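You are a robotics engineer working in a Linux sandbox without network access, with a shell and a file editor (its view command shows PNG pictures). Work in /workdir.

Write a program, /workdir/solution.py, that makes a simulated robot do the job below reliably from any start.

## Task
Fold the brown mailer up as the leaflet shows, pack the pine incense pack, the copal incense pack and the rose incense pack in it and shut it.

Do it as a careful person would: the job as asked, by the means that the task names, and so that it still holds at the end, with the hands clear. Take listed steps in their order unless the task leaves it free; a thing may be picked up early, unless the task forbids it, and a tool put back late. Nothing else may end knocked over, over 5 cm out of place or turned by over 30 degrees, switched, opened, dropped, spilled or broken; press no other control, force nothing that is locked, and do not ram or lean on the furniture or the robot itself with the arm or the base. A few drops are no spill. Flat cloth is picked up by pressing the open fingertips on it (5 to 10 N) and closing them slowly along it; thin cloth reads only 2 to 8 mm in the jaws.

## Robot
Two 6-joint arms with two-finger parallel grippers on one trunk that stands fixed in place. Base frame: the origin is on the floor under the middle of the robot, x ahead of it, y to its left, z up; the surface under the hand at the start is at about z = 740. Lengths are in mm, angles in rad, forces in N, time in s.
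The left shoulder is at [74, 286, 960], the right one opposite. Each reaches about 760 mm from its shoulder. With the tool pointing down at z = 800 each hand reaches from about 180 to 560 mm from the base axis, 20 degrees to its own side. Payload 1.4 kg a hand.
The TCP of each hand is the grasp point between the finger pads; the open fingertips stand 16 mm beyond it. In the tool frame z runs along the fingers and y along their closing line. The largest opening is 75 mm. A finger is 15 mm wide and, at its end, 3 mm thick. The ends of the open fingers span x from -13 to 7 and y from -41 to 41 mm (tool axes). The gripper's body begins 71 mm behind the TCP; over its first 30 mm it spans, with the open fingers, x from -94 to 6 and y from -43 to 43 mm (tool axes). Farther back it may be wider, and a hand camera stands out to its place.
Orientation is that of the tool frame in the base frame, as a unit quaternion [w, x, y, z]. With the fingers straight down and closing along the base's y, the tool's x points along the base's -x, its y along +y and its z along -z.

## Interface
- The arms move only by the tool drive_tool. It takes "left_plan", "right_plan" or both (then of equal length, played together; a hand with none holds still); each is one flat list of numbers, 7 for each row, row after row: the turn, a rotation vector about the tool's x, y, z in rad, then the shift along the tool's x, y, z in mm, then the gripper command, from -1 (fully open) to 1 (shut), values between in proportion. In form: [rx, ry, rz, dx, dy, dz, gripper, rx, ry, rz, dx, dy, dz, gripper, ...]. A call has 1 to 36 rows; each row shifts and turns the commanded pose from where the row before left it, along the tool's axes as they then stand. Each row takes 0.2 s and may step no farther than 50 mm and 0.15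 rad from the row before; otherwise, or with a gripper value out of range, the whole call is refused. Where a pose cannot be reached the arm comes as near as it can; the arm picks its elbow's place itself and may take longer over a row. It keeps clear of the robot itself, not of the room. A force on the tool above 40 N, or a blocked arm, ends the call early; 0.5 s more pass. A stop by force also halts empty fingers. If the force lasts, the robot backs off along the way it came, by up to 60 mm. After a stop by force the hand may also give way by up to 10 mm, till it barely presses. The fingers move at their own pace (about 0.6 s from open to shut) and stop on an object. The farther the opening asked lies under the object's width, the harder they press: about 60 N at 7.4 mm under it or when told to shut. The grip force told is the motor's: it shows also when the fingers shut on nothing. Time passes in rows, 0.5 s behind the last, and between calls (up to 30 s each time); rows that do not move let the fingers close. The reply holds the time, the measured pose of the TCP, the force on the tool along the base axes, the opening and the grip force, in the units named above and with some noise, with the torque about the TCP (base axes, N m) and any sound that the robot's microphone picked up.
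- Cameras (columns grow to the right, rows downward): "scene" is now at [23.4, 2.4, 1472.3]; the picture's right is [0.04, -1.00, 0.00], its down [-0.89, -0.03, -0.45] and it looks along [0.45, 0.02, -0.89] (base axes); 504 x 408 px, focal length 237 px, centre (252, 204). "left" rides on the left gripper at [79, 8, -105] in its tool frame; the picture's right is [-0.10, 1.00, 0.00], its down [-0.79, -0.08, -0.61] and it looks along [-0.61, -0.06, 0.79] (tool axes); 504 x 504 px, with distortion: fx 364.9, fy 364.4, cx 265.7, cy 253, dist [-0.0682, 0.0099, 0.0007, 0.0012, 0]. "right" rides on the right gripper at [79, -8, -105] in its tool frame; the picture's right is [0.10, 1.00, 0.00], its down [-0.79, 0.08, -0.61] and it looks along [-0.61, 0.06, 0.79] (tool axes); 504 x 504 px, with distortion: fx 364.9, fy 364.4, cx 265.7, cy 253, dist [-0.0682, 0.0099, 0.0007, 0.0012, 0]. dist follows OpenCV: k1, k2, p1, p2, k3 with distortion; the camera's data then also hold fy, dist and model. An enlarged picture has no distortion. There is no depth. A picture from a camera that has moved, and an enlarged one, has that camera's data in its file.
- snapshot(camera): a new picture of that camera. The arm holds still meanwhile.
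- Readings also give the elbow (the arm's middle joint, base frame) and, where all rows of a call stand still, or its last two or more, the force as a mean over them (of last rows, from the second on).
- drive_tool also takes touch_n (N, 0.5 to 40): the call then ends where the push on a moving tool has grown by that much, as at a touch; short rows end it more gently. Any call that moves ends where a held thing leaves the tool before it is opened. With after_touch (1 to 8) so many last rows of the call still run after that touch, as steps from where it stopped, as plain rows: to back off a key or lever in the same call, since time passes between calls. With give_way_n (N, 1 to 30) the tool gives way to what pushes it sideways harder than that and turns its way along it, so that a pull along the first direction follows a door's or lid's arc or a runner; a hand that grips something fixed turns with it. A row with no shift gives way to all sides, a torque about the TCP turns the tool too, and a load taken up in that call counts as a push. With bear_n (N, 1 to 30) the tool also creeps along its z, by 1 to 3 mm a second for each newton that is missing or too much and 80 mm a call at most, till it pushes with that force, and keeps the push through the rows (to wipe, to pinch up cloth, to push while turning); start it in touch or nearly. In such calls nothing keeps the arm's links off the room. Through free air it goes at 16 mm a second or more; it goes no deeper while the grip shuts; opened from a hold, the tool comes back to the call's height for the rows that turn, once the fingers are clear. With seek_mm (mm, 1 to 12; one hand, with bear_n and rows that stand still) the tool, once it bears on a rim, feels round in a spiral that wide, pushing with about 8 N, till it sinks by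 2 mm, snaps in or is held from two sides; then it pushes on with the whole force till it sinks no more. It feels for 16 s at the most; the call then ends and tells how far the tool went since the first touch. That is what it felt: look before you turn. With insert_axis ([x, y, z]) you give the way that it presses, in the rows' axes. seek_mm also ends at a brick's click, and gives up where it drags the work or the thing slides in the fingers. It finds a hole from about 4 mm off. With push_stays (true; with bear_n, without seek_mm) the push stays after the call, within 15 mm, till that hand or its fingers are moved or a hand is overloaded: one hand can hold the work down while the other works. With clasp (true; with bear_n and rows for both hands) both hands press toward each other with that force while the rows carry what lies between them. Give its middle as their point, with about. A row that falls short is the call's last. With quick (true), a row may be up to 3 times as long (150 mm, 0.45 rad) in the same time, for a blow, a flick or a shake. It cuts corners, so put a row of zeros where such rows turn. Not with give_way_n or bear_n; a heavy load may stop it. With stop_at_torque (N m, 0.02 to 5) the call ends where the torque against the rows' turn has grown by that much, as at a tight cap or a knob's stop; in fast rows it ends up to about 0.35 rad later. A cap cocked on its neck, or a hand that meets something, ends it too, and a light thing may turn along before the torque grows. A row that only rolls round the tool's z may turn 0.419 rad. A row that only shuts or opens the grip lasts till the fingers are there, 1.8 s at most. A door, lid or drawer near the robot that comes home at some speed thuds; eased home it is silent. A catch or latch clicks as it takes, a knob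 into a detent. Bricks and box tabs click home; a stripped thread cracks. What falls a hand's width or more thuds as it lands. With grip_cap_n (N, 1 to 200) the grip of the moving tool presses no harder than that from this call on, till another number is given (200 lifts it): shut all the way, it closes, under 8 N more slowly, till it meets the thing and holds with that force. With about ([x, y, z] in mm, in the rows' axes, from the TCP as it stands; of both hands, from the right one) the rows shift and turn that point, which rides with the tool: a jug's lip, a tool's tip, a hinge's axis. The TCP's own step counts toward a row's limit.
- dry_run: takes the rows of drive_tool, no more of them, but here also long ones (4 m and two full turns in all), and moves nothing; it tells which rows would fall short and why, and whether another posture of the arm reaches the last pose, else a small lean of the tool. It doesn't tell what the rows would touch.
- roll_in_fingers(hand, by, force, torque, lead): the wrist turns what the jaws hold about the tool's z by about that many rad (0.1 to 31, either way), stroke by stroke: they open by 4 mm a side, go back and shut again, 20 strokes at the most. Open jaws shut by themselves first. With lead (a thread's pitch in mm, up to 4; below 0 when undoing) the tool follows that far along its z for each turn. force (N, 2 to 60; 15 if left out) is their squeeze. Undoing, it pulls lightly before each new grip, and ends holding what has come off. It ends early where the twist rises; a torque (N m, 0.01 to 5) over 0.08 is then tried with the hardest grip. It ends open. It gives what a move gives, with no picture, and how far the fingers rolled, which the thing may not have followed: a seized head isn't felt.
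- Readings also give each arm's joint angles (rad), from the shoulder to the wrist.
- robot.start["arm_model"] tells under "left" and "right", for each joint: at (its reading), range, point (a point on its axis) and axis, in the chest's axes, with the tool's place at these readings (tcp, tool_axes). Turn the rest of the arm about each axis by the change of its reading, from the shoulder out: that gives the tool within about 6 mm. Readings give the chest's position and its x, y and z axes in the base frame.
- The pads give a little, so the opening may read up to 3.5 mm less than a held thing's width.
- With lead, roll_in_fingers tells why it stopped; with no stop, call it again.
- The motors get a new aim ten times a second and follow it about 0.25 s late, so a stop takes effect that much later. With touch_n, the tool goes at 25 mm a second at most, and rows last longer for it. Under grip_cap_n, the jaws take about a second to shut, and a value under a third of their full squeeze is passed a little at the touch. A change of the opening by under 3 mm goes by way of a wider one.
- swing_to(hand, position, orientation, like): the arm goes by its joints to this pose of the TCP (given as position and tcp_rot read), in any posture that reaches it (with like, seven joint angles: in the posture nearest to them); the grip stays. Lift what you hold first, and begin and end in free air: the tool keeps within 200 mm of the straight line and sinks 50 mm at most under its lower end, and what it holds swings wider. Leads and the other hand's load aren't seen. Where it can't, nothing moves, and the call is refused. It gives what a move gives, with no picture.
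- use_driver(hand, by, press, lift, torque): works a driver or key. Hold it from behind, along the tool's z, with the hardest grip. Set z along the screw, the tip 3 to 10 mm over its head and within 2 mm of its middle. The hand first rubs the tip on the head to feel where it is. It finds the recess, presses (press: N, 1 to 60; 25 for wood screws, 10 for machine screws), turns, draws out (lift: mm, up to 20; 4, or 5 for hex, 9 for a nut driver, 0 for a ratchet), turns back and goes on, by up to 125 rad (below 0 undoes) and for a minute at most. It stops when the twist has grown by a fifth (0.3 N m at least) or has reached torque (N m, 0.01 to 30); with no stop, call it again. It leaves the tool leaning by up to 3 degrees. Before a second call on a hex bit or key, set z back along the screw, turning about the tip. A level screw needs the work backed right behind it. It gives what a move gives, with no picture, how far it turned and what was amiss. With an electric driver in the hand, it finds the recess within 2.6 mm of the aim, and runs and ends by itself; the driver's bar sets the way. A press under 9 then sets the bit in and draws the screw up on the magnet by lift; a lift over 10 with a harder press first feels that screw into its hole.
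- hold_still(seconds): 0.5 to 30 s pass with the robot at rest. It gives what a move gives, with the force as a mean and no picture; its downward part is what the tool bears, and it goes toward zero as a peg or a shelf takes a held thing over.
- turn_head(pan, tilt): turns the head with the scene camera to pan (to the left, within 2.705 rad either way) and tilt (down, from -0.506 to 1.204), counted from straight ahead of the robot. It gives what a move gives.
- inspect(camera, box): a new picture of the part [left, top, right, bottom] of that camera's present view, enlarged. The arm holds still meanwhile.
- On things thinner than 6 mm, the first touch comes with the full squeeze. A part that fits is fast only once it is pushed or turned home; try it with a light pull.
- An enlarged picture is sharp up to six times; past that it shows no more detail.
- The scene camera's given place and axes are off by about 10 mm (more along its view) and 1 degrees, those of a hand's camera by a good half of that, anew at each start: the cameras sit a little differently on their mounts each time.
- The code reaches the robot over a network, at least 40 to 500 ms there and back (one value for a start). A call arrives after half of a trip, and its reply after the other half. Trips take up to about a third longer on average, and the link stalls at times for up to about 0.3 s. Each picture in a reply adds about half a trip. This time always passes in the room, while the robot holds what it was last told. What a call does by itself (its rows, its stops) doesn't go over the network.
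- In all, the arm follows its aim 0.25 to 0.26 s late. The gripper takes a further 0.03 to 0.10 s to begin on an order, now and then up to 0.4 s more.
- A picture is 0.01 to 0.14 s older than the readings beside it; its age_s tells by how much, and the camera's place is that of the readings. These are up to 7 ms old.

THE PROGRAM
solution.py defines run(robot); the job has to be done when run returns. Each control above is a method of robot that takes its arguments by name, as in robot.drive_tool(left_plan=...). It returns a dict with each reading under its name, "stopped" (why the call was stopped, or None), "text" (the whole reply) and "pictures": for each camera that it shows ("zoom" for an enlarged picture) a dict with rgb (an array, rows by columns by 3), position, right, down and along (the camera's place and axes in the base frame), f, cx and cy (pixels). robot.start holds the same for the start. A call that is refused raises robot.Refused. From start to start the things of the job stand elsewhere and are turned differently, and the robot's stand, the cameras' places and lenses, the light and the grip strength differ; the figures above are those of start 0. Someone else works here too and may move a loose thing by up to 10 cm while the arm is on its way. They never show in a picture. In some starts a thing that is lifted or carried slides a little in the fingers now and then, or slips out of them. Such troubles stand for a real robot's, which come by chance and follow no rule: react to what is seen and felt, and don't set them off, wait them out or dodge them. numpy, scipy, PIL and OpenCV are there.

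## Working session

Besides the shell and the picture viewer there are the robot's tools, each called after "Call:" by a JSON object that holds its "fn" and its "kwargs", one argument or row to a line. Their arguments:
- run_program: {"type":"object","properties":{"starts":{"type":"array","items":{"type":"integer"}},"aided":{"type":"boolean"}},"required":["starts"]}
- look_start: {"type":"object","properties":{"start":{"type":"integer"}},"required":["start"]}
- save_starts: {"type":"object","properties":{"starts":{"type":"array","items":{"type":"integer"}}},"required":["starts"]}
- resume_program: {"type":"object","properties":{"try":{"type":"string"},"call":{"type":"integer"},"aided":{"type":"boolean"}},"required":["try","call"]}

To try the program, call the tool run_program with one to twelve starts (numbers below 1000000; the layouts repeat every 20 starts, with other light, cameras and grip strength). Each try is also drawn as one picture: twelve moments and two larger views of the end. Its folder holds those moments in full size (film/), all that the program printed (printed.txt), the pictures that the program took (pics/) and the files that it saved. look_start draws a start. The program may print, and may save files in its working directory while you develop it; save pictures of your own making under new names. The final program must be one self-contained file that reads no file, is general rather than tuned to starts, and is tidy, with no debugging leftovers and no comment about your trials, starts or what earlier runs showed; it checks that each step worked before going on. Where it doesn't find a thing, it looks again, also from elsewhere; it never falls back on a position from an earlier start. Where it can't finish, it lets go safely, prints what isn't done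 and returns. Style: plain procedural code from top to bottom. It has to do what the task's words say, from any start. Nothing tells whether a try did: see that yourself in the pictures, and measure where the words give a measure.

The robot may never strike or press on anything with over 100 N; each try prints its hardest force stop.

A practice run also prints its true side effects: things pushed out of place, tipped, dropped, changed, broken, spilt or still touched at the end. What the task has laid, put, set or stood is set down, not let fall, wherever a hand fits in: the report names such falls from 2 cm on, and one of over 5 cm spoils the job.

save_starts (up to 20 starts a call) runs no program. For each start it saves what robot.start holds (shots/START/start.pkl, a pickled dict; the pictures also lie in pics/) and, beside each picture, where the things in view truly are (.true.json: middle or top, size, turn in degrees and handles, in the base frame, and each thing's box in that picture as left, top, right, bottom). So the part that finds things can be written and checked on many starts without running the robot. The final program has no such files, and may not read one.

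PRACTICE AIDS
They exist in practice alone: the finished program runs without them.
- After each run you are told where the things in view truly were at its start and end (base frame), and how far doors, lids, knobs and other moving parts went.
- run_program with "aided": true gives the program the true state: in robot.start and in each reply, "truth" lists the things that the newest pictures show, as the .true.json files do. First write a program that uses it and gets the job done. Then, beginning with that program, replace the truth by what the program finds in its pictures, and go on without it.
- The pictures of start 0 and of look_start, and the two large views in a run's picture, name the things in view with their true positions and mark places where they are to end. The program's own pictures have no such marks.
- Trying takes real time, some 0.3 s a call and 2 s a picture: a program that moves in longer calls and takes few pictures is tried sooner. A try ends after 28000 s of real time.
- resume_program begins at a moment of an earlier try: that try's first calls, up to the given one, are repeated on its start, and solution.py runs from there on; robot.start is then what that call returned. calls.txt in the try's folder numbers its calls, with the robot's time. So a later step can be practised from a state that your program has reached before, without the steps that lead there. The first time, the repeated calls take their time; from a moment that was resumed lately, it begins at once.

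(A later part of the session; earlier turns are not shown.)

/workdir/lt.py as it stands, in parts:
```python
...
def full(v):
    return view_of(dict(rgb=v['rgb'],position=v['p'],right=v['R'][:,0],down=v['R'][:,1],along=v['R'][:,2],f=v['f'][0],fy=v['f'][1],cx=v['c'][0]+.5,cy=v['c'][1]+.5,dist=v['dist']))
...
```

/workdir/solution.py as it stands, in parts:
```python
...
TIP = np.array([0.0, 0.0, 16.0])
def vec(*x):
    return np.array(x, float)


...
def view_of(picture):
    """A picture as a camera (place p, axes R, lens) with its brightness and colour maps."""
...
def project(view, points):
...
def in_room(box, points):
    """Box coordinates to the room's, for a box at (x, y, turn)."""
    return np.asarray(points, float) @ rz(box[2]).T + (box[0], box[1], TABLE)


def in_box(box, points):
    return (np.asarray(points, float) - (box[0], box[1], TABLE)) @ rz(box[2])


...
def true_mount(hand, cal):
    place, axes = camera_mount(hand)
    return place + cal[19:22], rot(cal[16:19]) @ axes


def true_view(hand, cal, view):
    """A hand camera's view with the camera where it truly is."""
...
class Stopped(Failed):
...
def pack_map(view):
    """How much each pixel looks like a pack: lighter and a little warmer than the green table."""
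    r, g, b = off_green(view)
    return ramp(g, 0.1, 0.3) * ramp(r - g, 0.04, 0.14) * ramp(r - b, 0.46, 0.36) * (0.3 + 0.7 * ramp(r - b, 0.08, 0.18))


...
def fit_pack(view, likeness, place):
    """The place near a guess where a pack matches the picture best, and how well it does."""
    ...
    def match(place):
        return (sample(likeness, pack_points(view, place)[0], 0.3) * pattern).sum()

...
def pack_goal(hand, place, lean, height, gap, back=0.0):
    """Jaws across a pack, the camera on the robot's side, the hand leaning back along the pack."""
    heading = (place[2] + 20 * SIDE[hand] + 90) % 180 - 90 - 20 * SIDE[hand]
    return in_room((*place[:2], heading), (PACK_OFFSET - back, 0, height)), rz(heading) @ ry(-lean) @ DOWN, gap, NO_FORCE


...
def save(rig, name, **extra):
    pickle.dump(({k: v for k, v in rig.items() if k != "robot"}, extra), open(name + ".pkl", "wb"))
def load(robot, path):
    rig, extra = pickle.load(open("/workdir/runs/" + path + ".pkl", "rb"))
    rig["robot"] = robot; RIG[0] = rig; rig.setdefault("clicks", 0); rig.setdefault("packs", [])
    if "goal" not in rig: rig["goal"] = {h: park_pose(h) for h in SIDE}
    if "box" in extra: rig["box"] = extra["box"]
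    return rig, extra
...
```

```bash
cd /workdir && cat src/g_packsee.py src/h_pack.py
```

```text
# ---------------------------------------------------------------- finding the packs
# A pack's place is (x, y, turn of its length).

PACK = vec(172, 36, 16)
PLAN_STEP = 4.0
PLAN = np.stack(np.broadcast_arrays(np.arange(100, 760, PLAN_STEP), np.arange(-660, 660, PLAN_STEP)[:, None], TABLE), -1)


def ramp(value, low, high):
    return np.clip((value - low) / (high - low), 0, 1)


def off_green(view):
    """The logarithms of a picture's red, green and blue, less those of the green table."""
    soft = np.log(cv2.GaussianBlur(view["rgb"].astype(np.float32), (0, 0), 1.0) + 4)
    green = soft[..., 1] - (soft[..., 0] + soft[..., 2]) / 2
    green[(soft[..., 1] < 3.6) | (soft[..., 2] > soft[..., 1])] = 0
    return np.moveaxis(soft - np.median(soft[green > np.percentile(green, 94)], 0), -1, 0)


def pack_map(view):
    """How much each pixel looks like a pack: lighter and a little warmer than the green table."""
    r, g, b = off_green(view)
    return ramp(g, 0.1, 0.3) * ramp(r - g, 0.04, 0.14) * ramp(r - b, 0.46, 0.36) * (0.3 + 0.7 * ramp(r - b, 0.08, 0.18))


def pack_pattern(along, across):
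    """Weights for points about a pack's middle: its body counts for it, a band round it against it."""
    body = ramp(abs(along), 88, 84) * ramp(abs(across), 20, 16)
    band = ramp(abs(along), 104, 100) * ramp(abs(across), 30, 26) - body
    return body / body.sum() - band / band.sum()


def pack_points(view, place):
    """The pixels of a pack and of a band round it, and how far along and across the pack they lie.

    Its outline is made by the top edges on the sides away from the camera, and by the bottom edges on the others."""
    along, across = np.meshgrid(np.arange(-104, 105, 2.0), np.arange(-30, 31, 2.0))
    eye = in_box(place, view["p"])
    away = np.where(abs(along) - abs(across) > (PACK[0] - PACK[1]) / 2, along * (along - eye[0]), across * (across - eye[1])) > 0
    return project(view, in_room(place, np.stack([along, across, PACK[2] * away], -1))), along, across


def fit_pack(view, likeness, place):
    """The place near a guess where a pack matches the picture best, and how well it does."""
    pattern = pack_pattern(*pack_points(view, place)[1:])

    def match(place):
        return (sample(likeness, pack_points(view, place)[0], 0.3) * pattern).sum()

    for scale in (7, 3, 1.5, 0.7, 0.3):
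        for step in (np.r_[rz(place[2])[:2, 0], 0], np.r_[rz(place[2])[:2, 1], 0] * min(3 / scale, 1), vec(0, 0, 0.7) * min(3 / scale, 1)):
            place = max((place + step * scale * move for move in (0, -1, 1, -2, 2)), key=match)
    return place, match(place)


def standing_out(view, likeness, place):
    """How well something that matches a pack is set off on all four sides, as parts of other things are not."""
    pixels, along, across = pack_points(view, place)
    body = pack_pattern(along, across) > 0
    seen, pale = sample(likeness, pixels, 0.3), sample(view["rgb"].min(-1).astype(np.float32), pixels, 0)
    sides = [~body & side for side in (along > 88, along < -88, across > 20, across < -20)]
    beyond = sample(likeness, project(view, in_room(place, [[[(end * x, y, 8) for y in (-6, 0, 6)] for x in range(88, 136, 4)] for end in (-1, 1)])), 0)
    if max(pale[side].mean() for side in sides) > 0.84 * pale[body].mean() or beyond.max(2).min(1).max() > 0.42:
        return -1.0
    return seen[body].mean() - max(seen[side].mean() for side in sides)


def plan_of(view, image, height, outside):
    return sample(image.astype(np.float32), project(view, PLAN + (0, 0, height)), outside)


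def packs_in(view, known):
    """The places of the packs in a picture, the best match first; one that lies at a known place needn't stand out."""
    likeness = pack_map(view)
    plan = plan_of(view, likeness, PACK[2] / 2, 0.3)
    x, y = np.meshgrid(*[np.arange(-108, 109, PLAN_STEP)] * 2)
    turns = np.arange(-90, 90, 5.0)
    matches = np.array([cv2.filter2D(plan, -1, pack_pattern(x * cos(a) + y * sin(a), y * cos(a) - x * sin(a)).astype(np.float32))
                        for a in turns])
    found = []
    while matches.max() > 0.3 and len(found) < 10:
        k, row, column = np.unravel_index(matches.argmax(), matches.shape)
        guess = vec(*PLAN[row, column, :2], turns[k])
        place, match = fit_pack(view, likeness, guess)
        familiar = any((abs(in_box(other, (*place[:2], 0))[:2]) < (30, 12)).all() for other in known)
        found.append((place, (match + (0.55 if familiar else standing_out(view, likeness, place))) / 2))
        for spent in (guess, place):
            matches[:, (abs(in_box(spent, PLAN)[..., :2]) < (110, 27)).all(-1)] = 0
    DEBUG("   packs", *["%s %.2f" % pack for pack in found if pack[1] > 0.25])
    return [place for place, match in sorted(found, key=lambda pack: -pack[1]) if match > 0.4]


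def next_pack(view, packs):
    """Pine, then copal, then rose: of their paper bands copal's is the bluest and rose's the reddest."""
    red, _, blue = off_green(view)

    def redness(place):
        pixels, along, across = pack_points(view, place)
        return np.percentile(sample(red - blue, pixels, 1)[(abs(along) < 72) & (abs(across) < 9)], 12)

    return sorted(packs, key=redness)[len(packs) == 3]


# ---------------------------------------------------------------- moving packs

PACK_GRIP = 14.0
PACK_OFFSET = 10.0
PACK_GAP = 56.0


def pack_goal(hand, place, lean, height, gap, back=0.0):
    """Jaws across a pack, the camera on the robot's side, the hand leaning back along the pack."""
    heading = (place[2] + 20 * SIDE[hand] + 90) % 180 - 90 - 20 * SIDE[hand]
    return in_room((*place[:2], heading), (PACK_OFFSET - back, 0, height)), rz(heading) @ ry(-lean) @ DOWN, gap, NO_FORCE


def lean_for(hand, *places):
    """The least lean with which a hand reaches packs at all these places; None if there is none."""
    for lean in sorted(range(-24, 52, 4), key=abs):
        if all(reachable(hand, pack_goal(hand, place, lean, height, 0.0)) for place in places for height in (4, 95)):
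            return lean


def holds_pack(rig, hand):
    return abs(rig["read"][hand + "_opening"] - PACK[1]) < 6


def pick_pack(rig, hand, place, lean):
    """Pick a pack up if the hand's camera finds it where it was seen."""
    travel(rig, pause=1, **{hand: pack_goal(hand, place, lean, 90, PACK_GAP, 40)})
    view = look(rig, hand)
    seen, match = fit_pack(view, pack_map(view), place)
    DEBUG("   pack", place, lean, seen - place, "%.2f" % match)
    if match < 0.4 or abs(seen - place).max() > 20:
        return False
    drive(rig, 160, **{hand: [pack_goal(hand, seen, lean, 30, PACK_GAP)]})
    settle(rig, hand)
    drive(rig, 100, **{hand: [pack_goal(hand, seen, lean, 4, PACK_GAP)]})
    grip(rig, hand, 0.0, PACK_GRIP)
    gap = 0.0 if holds_pack(rig, hand) else PACK_GAP
    drive(rig, 140, pause=1, **{hand: [pack_goal(hand, seen, lean, height, gap) for height in (4, 70)]})
    return holds_pack(rig, hand)


def lay_pack(rig, hand, place, lean):
    drive(rig, 180, **{hand: [pack_goal(hand, place, lean, 60, 0.0), pack_goal(hand, place, lean, 26, 0.0)]})
    settle(rig, hand)
    drive(rig, 80, **{hand: [pack_goal(hand, place, lean, 4, 0.0)]})
    grip(rig, hand, 50.0)
    drive(rig, 180, **{hand: [pack_goal(hand, place, lean, 90, 50.0)]})
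    rig["packs"].append(place)


def move_pack(rig, hand, place, target):
    lean = lean_for(hand, place, target)
    if lean is not None and pick_pack(rig, hand, place, lean):
        lay_pack(rig, hand, target, lean)
        return True


def patch(place, *outline):
    """The cells of the table's plan inside an outline that is given in a place's axes."""
    corners = (in_room(place, np.c_[np.array(outline), np.zeros(len(outline))]) - PLAN[0, 0])[:, :2] / PLAN_STEP
    return cv2.fillPoly(np.zeros(PLAN.shape[:2], np.uint8), [np.round(corners).astype(np.int32)], 1) > 0


def oblong(place, length, width):
    return patch(place, *[(x * length / 2, y * width / 2) for x, y in ((1, 1), (1, -1), (-1, -1), (-1, 1))])


def grown(cells, by):
    return cv2.distanceTransform((~cells).astype(np.uint8), cv2.DIST_L2, 3) * PLAN_STEP <= by


def blank_patch(box, up_to=300):
    half = HALF_OUTLINE[HALF_OUTLINE[:, 0] < up_to]
    return patch(box, *half, *half[::-1] * (1, -1))


def strange_things(rig, view, packs):
    """Where something else than bare table, the mailer or a pack is seen."""
    r, g, b = off_green(view)
    bare = plan_of(view, ((abs(r - g) < 0.11) & (abs(r - b) < 0.16) & (g < 0.55)) | (shadow_of(view, rig["box"], rig["folds"]) > 0), 0, 0) > 0.5
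    for place in packs:
        bare |= oblong(place, PACK[0] + 16, PACK[1] + 16)
    strange = grown(~grown(bare, 9), 9)
    hidden = PLAN[0, :, 0] < 216
    strange[:, hidden] = strange[:, [hidden.sum()]]
    return strange


def working_room(start, y, slack):
    """The part of the table that the blank sweeps if it is folded at this y; with the low hands' part, less some slack."""
    aslant, straight = vec(ASLANT[0], y, ASLANT[1]), vec(STRAIGHT, y, 0)
    legs = ((start, aslant, 300), (aslant, aslant * (1, 1, 0), 120), (aslant * (1, 1, 0), straight, 120))
    swept = np.any([blank_patch(a + (b - a) * share, up_to) for a, b, up_to in legs for share in np.linspace(0, 1, 9)], 0)
    hands = oblong(straight - (20, 0, 0), 70, 580) | oblong((415, y + 270, 0), 120, 150) | grown(oblong(TURNED, 8, 8), 140)
    hands |= oblong(PACKING + (60, 0, 0), 190, 400)
    return swept, swept | ~grown(~hands, slack)


def free_spots(hand, place, taken, room):
    """Where to lay a pack, for each of some headings: far from the working room, clear of what is taken, within easy reach."""
    clear = cv2.distanceTransform((~room).astype(np.uint8), cv2.DIST_L2, 3) * PLAN_STEP
    away = np.linalg.norm((PLAN - shoulder(hand))[..., :2], axis=-1)
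    far = np.linalg.norm(PLAN[..., :2] - place[:2], axis=-1)
    middle, spots = PLAN[30, 30], []
    for heading in (0, -15, 15, -30, 30):
        body = oblong((*middle[:2], heading), PACK[0] + 4, PACK[1] + 4)[:61, :61].astype(np.uint8)
        jaws = body | oblong((*middle[:2], heading), 60, PACK_GAP + 14)[:61, :61]
        margin = cv2.erode(clear, body)
        cost = 0.8 * np.maximum(away - 495, 0) + 0.5 * np.maximum(290 - PLAN[..., 0], 0) + 0.03 * far + 0.2 * abs(heading) - np.minimum(margin, 70)
        cost[(margin < 8) | (cv2.dilate(taken.astype(np.uint8), jaws) > 0) | (PLAN[..., 0] < 230) | (away > 600)] = np.inf
        best = ((cost.flat[k], vec(*PLAN.reshape(-1, 3)[k, :2], heading)) for k in np.argsort(cost, None)[:12] if cost.flat[k] < np.inf)
        spots += islice((spot for spot in best if lean_for(hand, place, spot[1]) is not None), 1)
    return [spot for _, spot in sorted(spots, key=lambda spot: spot[0])]


def hand_for(rig, place):
    return "left" if place[1] > rig["box"][1] else "right"


def pack_moves(rig, packs, taken, room, thrifty):
    """The moves that take the packs out of the working room, in their order; None if they find no place."""
    if not packs:
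        return []
    place, hand = packs[0], hand_for(rig, packs[0])
    if thrifty and not (oblong(place, PACK[0] + 6, PACK[1] + 6) & room).any():
        return pack_moves(rig, packs[1:], taken | oblong(place, *PACK[:2] + 8), room, thrifty)
    for spot in free_spots(hand, place, np.any([taken] + [oblong(other, *PACK[:2] + 8) for other in packs[1:]], 0), room):
        later = pack_moves(rig, packs[1:], taken | oblong(spot, *PACK[:2] + 8), room, thrifty)
        if later is not None:
            return [(hand, place, spot)] + later


def plan_room(rig, view, packs, slack):
    """The handiest y at which the blank can be folded, and the moves of packs that this takes; None if there is none."""
    strange, plans = strange_things(rig, view, packs), []
    packs = sorted(packs, key=lambda place: (place[1] > rig["box"][1], -abs(place[1] - rig["box"][1])))
    for y in np.arange(-80, 71, 10.0):
        swept, room = working_room(rig["box"], y, slack)
        trouble = 0.25 * abs(y - np.clip(rig["box"][1] + 20, -40, 20)) + (swept & strange & ~grown(blank_patch(rig["box"]), 12)).sum()
        for thrifty in (True, False):
            moves = pack_moves(rig, packs, strange, room, thrifty)
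            if moves is not None:
                plans.append((trouble + sum(8 + 3 * max(abs(lean_for(hand, spot)) - 12, 0) for hand, _, spot in moves), y, moves))
    return min(plans, key=lambda plan: plan[0])[1:] if plans else None


def find_packs(rig, count):
    """The head's view of the table and the packs that lie outside the mailer; a second look is made with the arms elsewhere."""
    for wider in (0, 60):
        travel(rig, pause=1, **{hand: park_pose(hand, wider) for hand in SIDE})
        view = look_down(rig, vec(400, rig["box"][1], TABLE), 600)
        packs = [place for place in packs_in(view, rig["packs"]) if (abs(in_box(rig["box"], (*place[:2], 0))[:2]) > (85, 135)).any()][:count]
        if len(packs) == count:
            rig["packs"] = list(packs)
            break
    return view, packs


def slid_in_hand(rig, hand, lean):
    """How far a held pack has slid away from the camera, along its length."""
    tip, R, _, _ = pack_goal(hand, vec(0, 0, 0), lean, 4, 0.0)
    place, axes = true_mount(hand, rig["cal"][hand])
    view = dict(look(rig, hand), p=tip + R @ (place - TIP), R=R @ axes)
    seen, match = fit_pack(view, pack_map(view), vec(0, 0, 0))
    DEBUG("   in hand", seen, "%.2f" % match)
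    return seen[0] * (match > 0.35)


def in_tray(rig, hand, lean, along, height, gap=0.0, press=0):
    """Jaws across the tray; the hand leans towards the front wall, so that its wrist keeps clear of the upright lid."""
    R = mirrored_axes(hand, ry(-19) @ rz(-90) @ ry(-lean) @ DOWN)
    return box_goal(rig, mirrored(hand, (5, along, height)), R, gap, vec(0, 0, -press))


def put_pack(rig, hand, place, lean, layer):
    """Take a held pack round the lid's wing and lay it on those in the tray; if the way is barred, back where it was."""
    level = np.clip(lean, -8, 16)
    low, high = CARD + PACK[2] * layer + (15, 11, 11)[layer], 108 + 80 * sin(abs(lean - level))
    u, v, _ = in_box(rig["box"], rig["goal"][hand][0])
    start = lifted(rig["goal"][hand], 100)
    clear = moved(rig, hand, start, (0, max(290 - abs(v), 0) * (u > -70), 0))
    beside = moved(rig, hand, above(in_tray(rig, hand, level, 0, low), high), (-40, 270, 0))
    try:
        drive(rig, 180, **{hand: [start, clear]})
        travel(rig, 180, 1, **{hand: beside})
        if not holds_pack(rig, hand):
            return False
        inside = in_tray(rig, hand, level, slid_in_hand(rig, hand, lean) - PACK_OFFSET, low)
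        drive(rig, 160, **{hand: [moved(rig, hand, above(inside, high), (-25, 0, 0)), above(inside, high)]})
        settle(rig, hand)
        if not holds_pack(rig, hand):
            drive(rig, 180, **{hand: [beside]})
            return False
        drive(rig, 90, **{hand: [inside]})
    except Stopped:
        drive(rig, 120, **{hand: [lifted(rig["goal"][hand], high), beside, clear]})
        lay_pack(rig, hand, place, lean)
        return False
    DEBUG("   put", tip_in_box(rig, hand), rig["read"][hand + "_opening"], live(rig))
    held = holds_pack(rig, hand)
    grip(rig, hand, 43.0)
    out = above(rig["goal"][hand], 104)
    drive(rig, 140, **{hand: [out, moved(rig, hand, out, (-40, 0, 0)), moved(rig, hand, out, (-50, 200, 20))]})
    return held


def packs_in_tray(rig):
    """Count the packs in the tray by the height at which a fingertip meets them."""
    over = above(in_tray(rig, "left", 0, 0, 56), 104)
    beside = moved(rig, "left", over, (-40, 220, 0))
    travel(rig, left=beside)
    drive(rig, 180, left=[moved(rig, "left", over, (-25, 0, 0)), over])
    for count in (3, 2, 1, 0):
        drive(rig, 50, left=[in_tray(rig, "left", 0, 0, max(PACK[2] * count - 6, 4))])
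        if tip_in_box(rig, "left")[2] > PACK[2] * count - 2 and rig["read"]["left_force"][2] > 4:
            break
    drive(rig, 140, left=[over, moved(rig, "left", over, (-40, 0, 0)), beside])
    return count
```

```bash
cd /workdir && cat src/e_track.py src/d_cal.py; cat pk3.py kp.py ed.py mk.sh
```

```text
# ---------------------------------------------------------------- following the mailer as it is folded

def rim_points(step=6.0):
    """For each panel, flat points along its outline (which runs clockwise) and their outward directions."""
    rims = {}
    for name, (_, _, _, outline) in PANELS.items():
        corners, points, outward = np.array(outline, float), [], []
        for a, b in zip(corners, np.roll(corners, -1, 0)):
            length = np.linalg.norm(b - a)
            tx, ty = (b - a) / length
            for s in np.arange(4, length - 3.9, step):
                points.append((*(a + vec(tx, ty) * s), CARD / 2))
                outward.append((-ty, tx, 0))
        rims[name] = np.array(points), np.array(outward)
    return rims


RIMS = rim_points()


def shadow_of(view, box, folds):
    """The pixels that the mailer covers."""
    mask = np.zeros(view["light"].shape, np.uint8)
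    for name, (R, t) in placings(folds).items():
        outline = np.array(PANELS[name][3])
        for z in (0, CARD):
            corners = project(view, in_room(box, np.c_[outline, np.full(len(outline), z)] @ R.T + t))
            cv2.fillPoly(mask, [np.round(16 * corners).astype(np.int32)], 1, shift=4)
    return mask


def skyline_edges(view, box, folds, reach):
    """Where the mailer's outline meets the table in a picture: for each panel its flat points, their pixels and normals."""
    mask, kinds, edges = (shadow_of(view, box, folds) | view["hidden"]).astype(np.float32), card_map(view), {}
    steps = np.arange(-reach - 5, reach + 5.1, 0.5)
    for name, (R, t) in placings(folds).items():
        flat, outward = RIMS[name]

        def pixels(points):
            return project(view, in_room(box, points @ R.T + t))

        at = pixels(flat)
        along = unit(pixels(flat + np.cross((0, 0, 1), outward)) - at + 1e-9)
        across = pixels(flat + outward) - at
        across = unit(across - along * (across * along).sum(1, keepdims=True) + 1e-9)
        flat = flat + np.sign(((pixels(flat + (0, 0, 1)) - at) * across).sum(1))[:, None] * (0, 0, CARD / 2)
        at = pixels(flat)
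        line = at[:, None] + across[:, None] * steps[None, :, None]
        red, kind = sample(view["red"], line), sample(kinds, line, 0)
        fits = np.where((kind[:, 3:-17] > 0.5) & (kind[:, 20:] < -0.5), np.nan_to_num(red[:, 8:-12] - red[:, 12:-8]), 0)
        found = (fits.max(1) > 0.08) & (sum(sample(mask, at + k * across, 1) for k in (3, 6, 9)) < 0.3)
        edges[name] = flat[found], (at + across * steps[10:-10][fits.argmax(1), None])[found], across[found]
    return edges


def skyline_misses(view, box, folds, edges):
    return np.concatenate([edge_misses(view, box, (edges[name][0] @ R.T + t, *edges[name][1:]))
                           for name, (R, t) in placings(folds).items()])


def arms_in(rig, view):
    """The pixels that the arms and their plate cover."""
    plate = project(view, np.array([(x, y, 852) for x, y in ((172, -450), (172, 450), (40, 450), (40, -450))], float))
    mask = cv2.fillPoly(np.zeros(view["light"].shape, np.uint8), [plate.astype(np.int32)], 1)
    for hand in SIDE:
        tip, R = tip_pose(rig, hand)
        links = links_at(hand, joints_for(hand, tip - R @ TIP, R))
        joints = [t + L @ point for (L, t), point in zip(links, JOINT_POINT)][1:]
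        parts = [(a, b, 52) for a, b in zip(joints, joints[1:] + [tip + R @ (-44, 0, -110)])]
        parts += [(tip + R @ (0, y, -8), tip + R @ (x, y, -90), 16) for x in (0, -40, -80) for y in np.linspace(-0.5, 0.5, 3) * rig["goal"][hand][2]]
        for a, b, radius in parts + [(tip + R @ (0, 0, -140), tip + R @ (85, 0, -129), 26)]:
            for point in np.linspace(a, b, 9):
                size = radius * view["f"][0] / max((point - view["p"]) @ view["R"][:, 2], 100)
                cv2.circle(mask, tuple(int(x) for x in project(view, point)), int(size), 1, -1)
    return mask > 0


def card_or_not(view):
    """+1 where a pixel is card, -1 where it is surely something else, 0 where it is too dark to tell or hidden."""
    return np.where(card_map(view) > 0, 1, np.where(view["light"] > 4.2, -1, card_map(view))) * ~view["hidden"]


def search_mailer(view, box, folds):
    """Rough place of the partly folded mailer when it isn't where it was thought to be."""
    kinds, tries = cv2.resize(card_or_not(view).astype(np.float32), None, fx=0.25, fy=0.25, interpolation=cv2.INTER_AREA), []
    for spin in range(-48, 49, 6):
        shape = cv2.resize(shadow_of(view, box + (0, 0, spin), folds).astype(np.float32), kinds.shape[::-1], interpolation=cv2.INTER_AREA)
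        _, best, _, corner = cv2.minMaxLoc(cv2.matchTemplate(np.pad(kinds, 32), shape, cv2.TM_CCORR))
        middle = project(view, in_room(box, (0, 0, 30))) + 4 * (np.array(corner) - 32)
        tries.append((best, (*on_plane(view, middle, TABLE + 30)[0, :2], box[2] + spin)))
    return vec(*max(tries)[1])


def fit_mailer(view, box, folds, unsure):
    """The mailer's place and the folds that best explain a picture, and the share of their outline that isn't card."""
    kinds = card_or_not(view)
    hollow = project(view, in_room(box, [(u, v, z) for u in (-40, 44) for v in (-104, 104) for z in (0, 56)]))
    hollow = cv2.fillConvexPoly(np.zeros(kinds.shape, np.uint8), cv2.convexHull(hollow.astype(np.int32)), 1) > 0
    kinds[hollow & (view["red"] > -0.29)] = 1
    names = list(unsure) + [name for name in folds if name not in unsure and name != "floor"]
    start = np.r_[box, [folds[name] for name in names]]
    spread = np.r_[100, 100, 100, [15] * len(unsure), [2] * (len(names) - len(unsure))]

    def state(x):
        return x[:3], dict(folds, **dict(zip(names, x[3:])))

    def overlap(x):
        return kinds[shadow_of(view, *state(x)) > 0].sum() - 1.5 * abs(x - start).sum() - 3 * (((x - start) / spread) ** 2).sum()

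    def search(x, order):
        for scale in (1, 0.5, 0.25):
            for k in order:
                tries = np.arange(-3, 4) * (8, 8, 3)[k] if k < 3 else np.arange(-3, 4) * 12 if scale < 1 else np.r_[0, np.arange(-6, 115, 12) - x[k]]
                x = max((x + np.eye(len(x))[k] * scale * move for move in tries), key=overlap)
        return x

    def refine(x):
        for reach in (16, 8, 3):
            edges, before = skyline_edges(view, *state(x), reach), np.where(spread > 2, x, start)
            x = least_squares(lambda x: np.r_[skyline_misses(view, *state(x[1:]), edges) + x[0], (x[1:] - before) / spread, 3 * x[0]],
                              np.r_[0, x], loss="soft_l1", f_scale=reach / 6, max_nfev=6).x[1:]
        return x

    hinges = list(range(3, 3 + len(unsure)))
    x = max(refine(search(start, hinges)), refine(search(start, [0, 1, 2] + hinges)), key=overlap)
    x = max(x, refine(search(x, hinges + [0, 1, 2])), key=overlap)
    inside = cv2.erode(shadow_of(view, *state(x)), np.ones((5, 5), np.uint8)) > 0
    return *state(x), (kinds[inside] < 0).mean()


def locate(rig, *unsure):
    """Measure the place of the partly folded mailer anew, and the folds named."""
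    for half_width in (310, 420):
        view = look_down(rig, in_room(rig["box"], (30, 0, 40)), half_width)
        view["hidden"] = arms_in(rig, view)
        start = rig["box"] if half_width == 310 else search_mailer(view, rig["box"], rig["folds"])
        box, folds, missed = fit_mailer(view, start, rig["folds"], unsure)
        DEBUG("   locate", box - rig["box"], {name: round(folds[name]) for name in (*unsure, "back", "lid")}, "missed %.3f" % missed); KEEP(rig, view, unsure)
        if missed < 0.025:
            break
    if missed > 0.045:
        raise Failed("the mailer isn't seen in the shape that it should have")
    rig["box"] = box
    rig["folds"].update({name: folds[name] for name in (*unsure, "back", "lid")})
# ---------------------------------------------------------------- finding the blank, calibrating on it

def find_blank(rig):
    """The flat blank's place; the head camera's own pose is corrected on it."""
    _, box = search_blank(view_of(rig["robot"].snapshot(camera="scene")["pictures"]["scene"]))
    rig["scene"] = np.zeros(6)
    wide = look_down(rig, in_room(box, (70, 0, 0)), 330)
    box, _ = fit_blank(wide, box, (20, 12, 8))
    views = [wide] + [look_down(rig, in_room(box, at), 150) for at in ((0, 150, 0), (0, -150, 0), (170, 0, 0))]
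    x = np.zeros(6)
    for reach in (14, 7, 3, 3):
        edges = [outline_edges(shifted(view, x), box, reach) for view in views]
        x = least_squares(lambda x: np.concatenate([edge_misses(shifted(v, x), box, e) for v, e in zip(views, edges)]),
                          x, loss="cauchy", f_scale=reach / 6, x_scale=[0.01] * 3 + [3] * 3).x
    rig["scene"] = x
    return box


def calibration_poses(hand, box, count):
    """Varied hand poses whose camera looks at the blank, in an order that is quick to go through."""
    rng, poses = np.random.default_rng(0), []
    for _ in range(20000):
        R = rot(rng.uniform(-1, 1, 3) * (0.8, 0.8, 0)) @ rz(rng.uniform(-110, 110)) @ DOWN
        tip = vec(rng.uniform(240, 470), box[1] / 2 + SIDE[hand] * rng.uniform(-120, 240), TABLE + rng.uniform(60, 130))
        camera, sight = tip + R @ (79, 0, -121), R @ unit((-0.45, 0, 0.89))
        if sight[2] > -0.65 or camera[2] < TABLE + 180 or (tip + R @ (-94, 0, -87))[0] > 540:
            continue
        spot = in_box(box, camera + sight * (TABLE - camera[2]) / sight[2])
        if np.hypot(spot[0] - 40, spot[1]) < 130 and room_margin(tip, R) > 35 and reach_margin(hand, tip - R @ TIP, R) > 0.15:
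            poses.append((tip, R, 75.0, NO_FORCE))
        if len(poses) == count:
            break
    order = [park_pose(hand)]
    while poses:
        order.append(poses.pop(int(np.argmin([rows_needed(order[-1], pose, 220) for pose in poses]))))
    return order[1:]


def calibrate(rig, hand, box):
    """Measure an arm's errors by looking at the blank from many poses."""
    sightings, cal = [], np.zeros(22)
    rig["cal"][hand] = cal
    restart_from_here(rig, hand, 75.0)
    for pose in calibration_poses(hand, box, 13):
        travel(rig, pause=1, **{hand: pose})
        read = view_of(rig["robot"].snapshot(camera=hand)["pictures"][hand])
        view = true_view(hand, cal, read)
        found = fit_camera(view, box, len(sightings) < 4)
        if found:
            sightings.append((read, *sighting(view, box, found[1], found[0])))
            if len(sightings) in (1, 2, 4, 7):
                cal, _ = fit_arm(hand, cal, sightings)
    travel(rig, **{hand: park_pose(hand)})
    if len(sightings) < 7:
        return False
    rig["cal"][hand], misses = fit_arm(hand, cal, sightings, fingertip_pixels([s[0] for s in sightings]))
    rig["goal"][hand] = (*tip_pose(rig, hand), 75.0, NO_FORCE)
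    DEBUG(hand, len(sightings), "rms %.2f" % misses.std(), np.degrees(rig["cal"][hand][:6]), misses[-4:])
    return misses.std() < 2.5


def centre_on_arms(rig):
    """Shift the room's axes so that the robot stands where it says it does."""
    shift = (rig["cal"]["left"][13:15] + rig["cal"]["right"][13:15]) / 2
    rig["box"][:2] -= shift
    rig["scene"][3:5] -= shift
    for hand in SIDE:
        rig["cal"][hand][13:15] -= shift
        restart_from_here(rig, hand, 75.0)


def survey(rig):
    """Find the blank and calibrate both arms; again if the blank has been moved meanwhile."""
    travel(rig, **{hand: park_pose(hand) for hand in SIDE})
    for _ in range(3):
        box = find_blank(rig)
        done = all(calibrate(rig, hand, box) for hand in SIDE)
        again, matches = fit_blank(look_down(rig, in_room(box, (70, 0, 0)), 330), box, (6, 3))
        DEBUG("box", box, again, matches, rig["read"]["time"])
        if done and matches > 100 and abs(again - box).max() < 1.5:
            rig["box"] = box
            return centre_on_arms(rig)
    raise Failed("the blank could not be measured")
import sys,pickle,glob,json,re,numpy as np,cv2
from PIL import Image
import solution as S
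from solution import *
S.DEBUG=lambda *a,**k:None
def pic(f):
    d=json.load(open(f)); d['rgb']=np.array(Image.open(f[:-5]+'.png').convert('RGB')); return view_of(d)
new=S.pack_points
def old(view, place):
    along, across = np.meshgrid(np.arange(-104, 105, 2.0), np.arange(-30, 31, 2.0))
    return project(view, in_room(place, np.stack([along, across, np.full(along.shape, PACK[2] / 2)], -1))), along, across
tiles=[]
for run in sys.argv[1:]:
    rig,_=pickle.load(open(sorted(glob.glob(f'runs/{run}/s[0-9]*.pkl'))[0],'rb'))
    ev=[l for l in open(f'runs/{run}/debug.txt') if l.startswith(('   pack [','   in hand'))]
    fs=[f for f in sorted(glob.glob(f'runs/{run}/pics/*.json')) if f.endswith(('left.json','right.json'))][-len(ev):]
    for l,f in zip(ev,fs):
        hand='left' if 'left' in f else 'right'; v=pic(f)
        if l.startswith('   pack'):
            m=re.match(r'   pack \[(.*?)\] (\S+)',l); place=np.array(m.group(1).split(),float); lean=float(m.group(2)); v=true_view(hand,rig['cal'][hand],v); p0=place
        else:
            tip,R,_,_=pack_goal(hand,vec(0,0,0),lean,4,0.); a,ax=true_mount(hand,rig['cal'][hand]); v=dict(v,p=tip+R@(a-TIP),R=R@ax); p0=vec(0,0,0)
        out=[]
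        for fn_ in (old,new):
            S.pack_points=fn_; seen,mt=fit_pack(v,pack_map(v),p0); out.append('%s %.2f'%(np.r_[in_box(p0,(*seen[:2],0))[:2],seen[2]-p0[2]],mt))
        print(run[-3:],hand[0],l[3:10],lean,*out)
        if l.startswith('   in hand'):
            im=v['rgb'].copy()
            for z,c in ((0,(0,0,255)),(16,(255,0,0))): cv2.polylines(im,[project(v,in_room(seen,[(86,18,z),(86,-18,z),(-40,-18,z),(-40,18,z)])).round().astype(np.int32)],True,c,1)
            tiles.append(im[:400,150:400])
Image.fromarray(np.vstack([np.hstack(tiles[i:i+6]) for i in (0,6)])).save('tmp_pk.png')
import sys,pickle,numpy as np
from PIL import Image
tiles=[]
for a in sys.argv[1:]:
    run,k=a.split(':'); K=pickle.load(open(f'runs/{run}/kept.pkl','rb')); t,view=K[int(k)][:2]; print(run,t,view['rgb'].shape)
    im=view['rgb']; h,w=im.shape[:2]; tiles.append(np.array(Image.fromarray(im[h//4:h*7//8,w//5:w*4//5]).resize((500,420),Image.LANCZOS)))
while len(tiles)%3: tiles.append(tiles[0]*0)
Image.fromarray(np.vstack([np.hstack(tiles[i:i+3]) for i in range(0,len(tiles),3)])).save('tmp_kp.png')
def sub(f, a, b, n=1):
    f='/workdir/src/'+f; s=open(f).read(); assert a in s, (f,a); open(f,'w').write(s.replace(a,b,n))
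def fn(f, name, new):
    """replace top-level function"""
    import re
    f='/workdir/src/'+f; s=open(f).read(); m=re.search(r'^def %s\(.*?(?=^\S|\Z)' % name, s[:], re.S|re.M)
    i=re.search(r'^def %s\(' % name, s, re.M).start(); m=re.search(r'\n\n\n(?=\S)|\n*\Z', s[i:]); j=i+m.start()
    open(f,'w').write(s[:i]+new.strip('\n')+s[j:] if new.strip() else s[:i]+s[j:].lstrip('\n'))
#!/bin/bash
cd /workdir; cat src/[a-z]_*.py src/dev.py $1 > solution.py; python3 -m py_compile solution.py
```

```bash
cd /workdir && cat > pk4.py <<'EOF'
import sys,pickle,glob,json,re,numpy as np,cv2
from PIL import Image
import solution as S
from solution import *
S.DEBUG=lambda *a,**k:None
def pic(f):
    d=json.load(open(f)); d['rgb']=np.array(Image.open(f[:-5]+'.png').convert('RGB')); return view_of(d)
tiles=[]; SAMPLES=[]
for run in sys.argv[1:]:
    rig,_=pickle.load(open(sorted(glob.glob(f'runs/{run}/s[0-9]*.pkl'))[0],'rb'))
    ev=[l for l in open(f'runs/{run}/debug.txt') if l.startswith(('   pack [','   in hand'))]
    fs=[f for f in sorted(glob.glob(f'runs/{run}/pics/*.json')) if f.endswith(('left.json','right.json'))][-len(ev):]
    for l,f in zip(ev,fs):
        hand='left' if 'left' in f else 'right'; v=pic(f)
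        if l.startswith('   pack'):
            m=re.match(r'   pack \[(.*?)\] (\S+)',l); place=np.array(m.group(1).split(),float); lean=float(m.group(2)); v=true_view(hand,rig['cal'][hand],v); p0=place
        else:
            tip,R,_,_=pack_goal(hand,vec(0,0,0),lean,4,0.); a,ax=true_mount(hand,rig['cal'][hand]); v=dict(v,p=tip+R@(a-TIP),R=R@ax); p0=vec(0,0,0)
        SAMPLES.append((run,hand,l[3:10],lean,v,p0))
        x,y=np.meshgrid(np.arange(-130,130,0.5),np.arange(-30,30,.5))
        px=project(v,in_room(p0,np.stack([x,y,np.full(x.shape,16.)],-1))).astype(np.float32)
        im=cv2.remap(v['rgb'],px[...,0],px[...,1],cv2.INTER_LINEAR)
        seen,mt=fit_pack(v,pack_map(v),p0); d=in_box(p0,(*seen[:2],0))[0]
        for e in (-86,86):
            im[:14,int((e+130)*2)]=(255,255,0); im[-14:,int(np.clip((e+d+130)*2,0,519))]=(255,0,0)
        cv2.putText(im,'%s %s %s %d %.1f'%(run[-3:],hand[0],l[3:10],lean,d),(150,14),0,.45,(255,255,255))
        tiles.append(im)
pickle.dump(SAMPLES,open('pk_samples.pkl','wb'))
while len(tiles)%3: tiles.append(tiles[0]*0)
print(len(tiles))
Image.fromarray(np.vstack([np.hstack(tiles[i:i+3]) for i in range(0,min(len(tiles),36),3)])).save('tmp_pk.png')
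EOF
python3 pk4.py 074_start100 074_start103 074_start106 074_start109
```

```text
36
```

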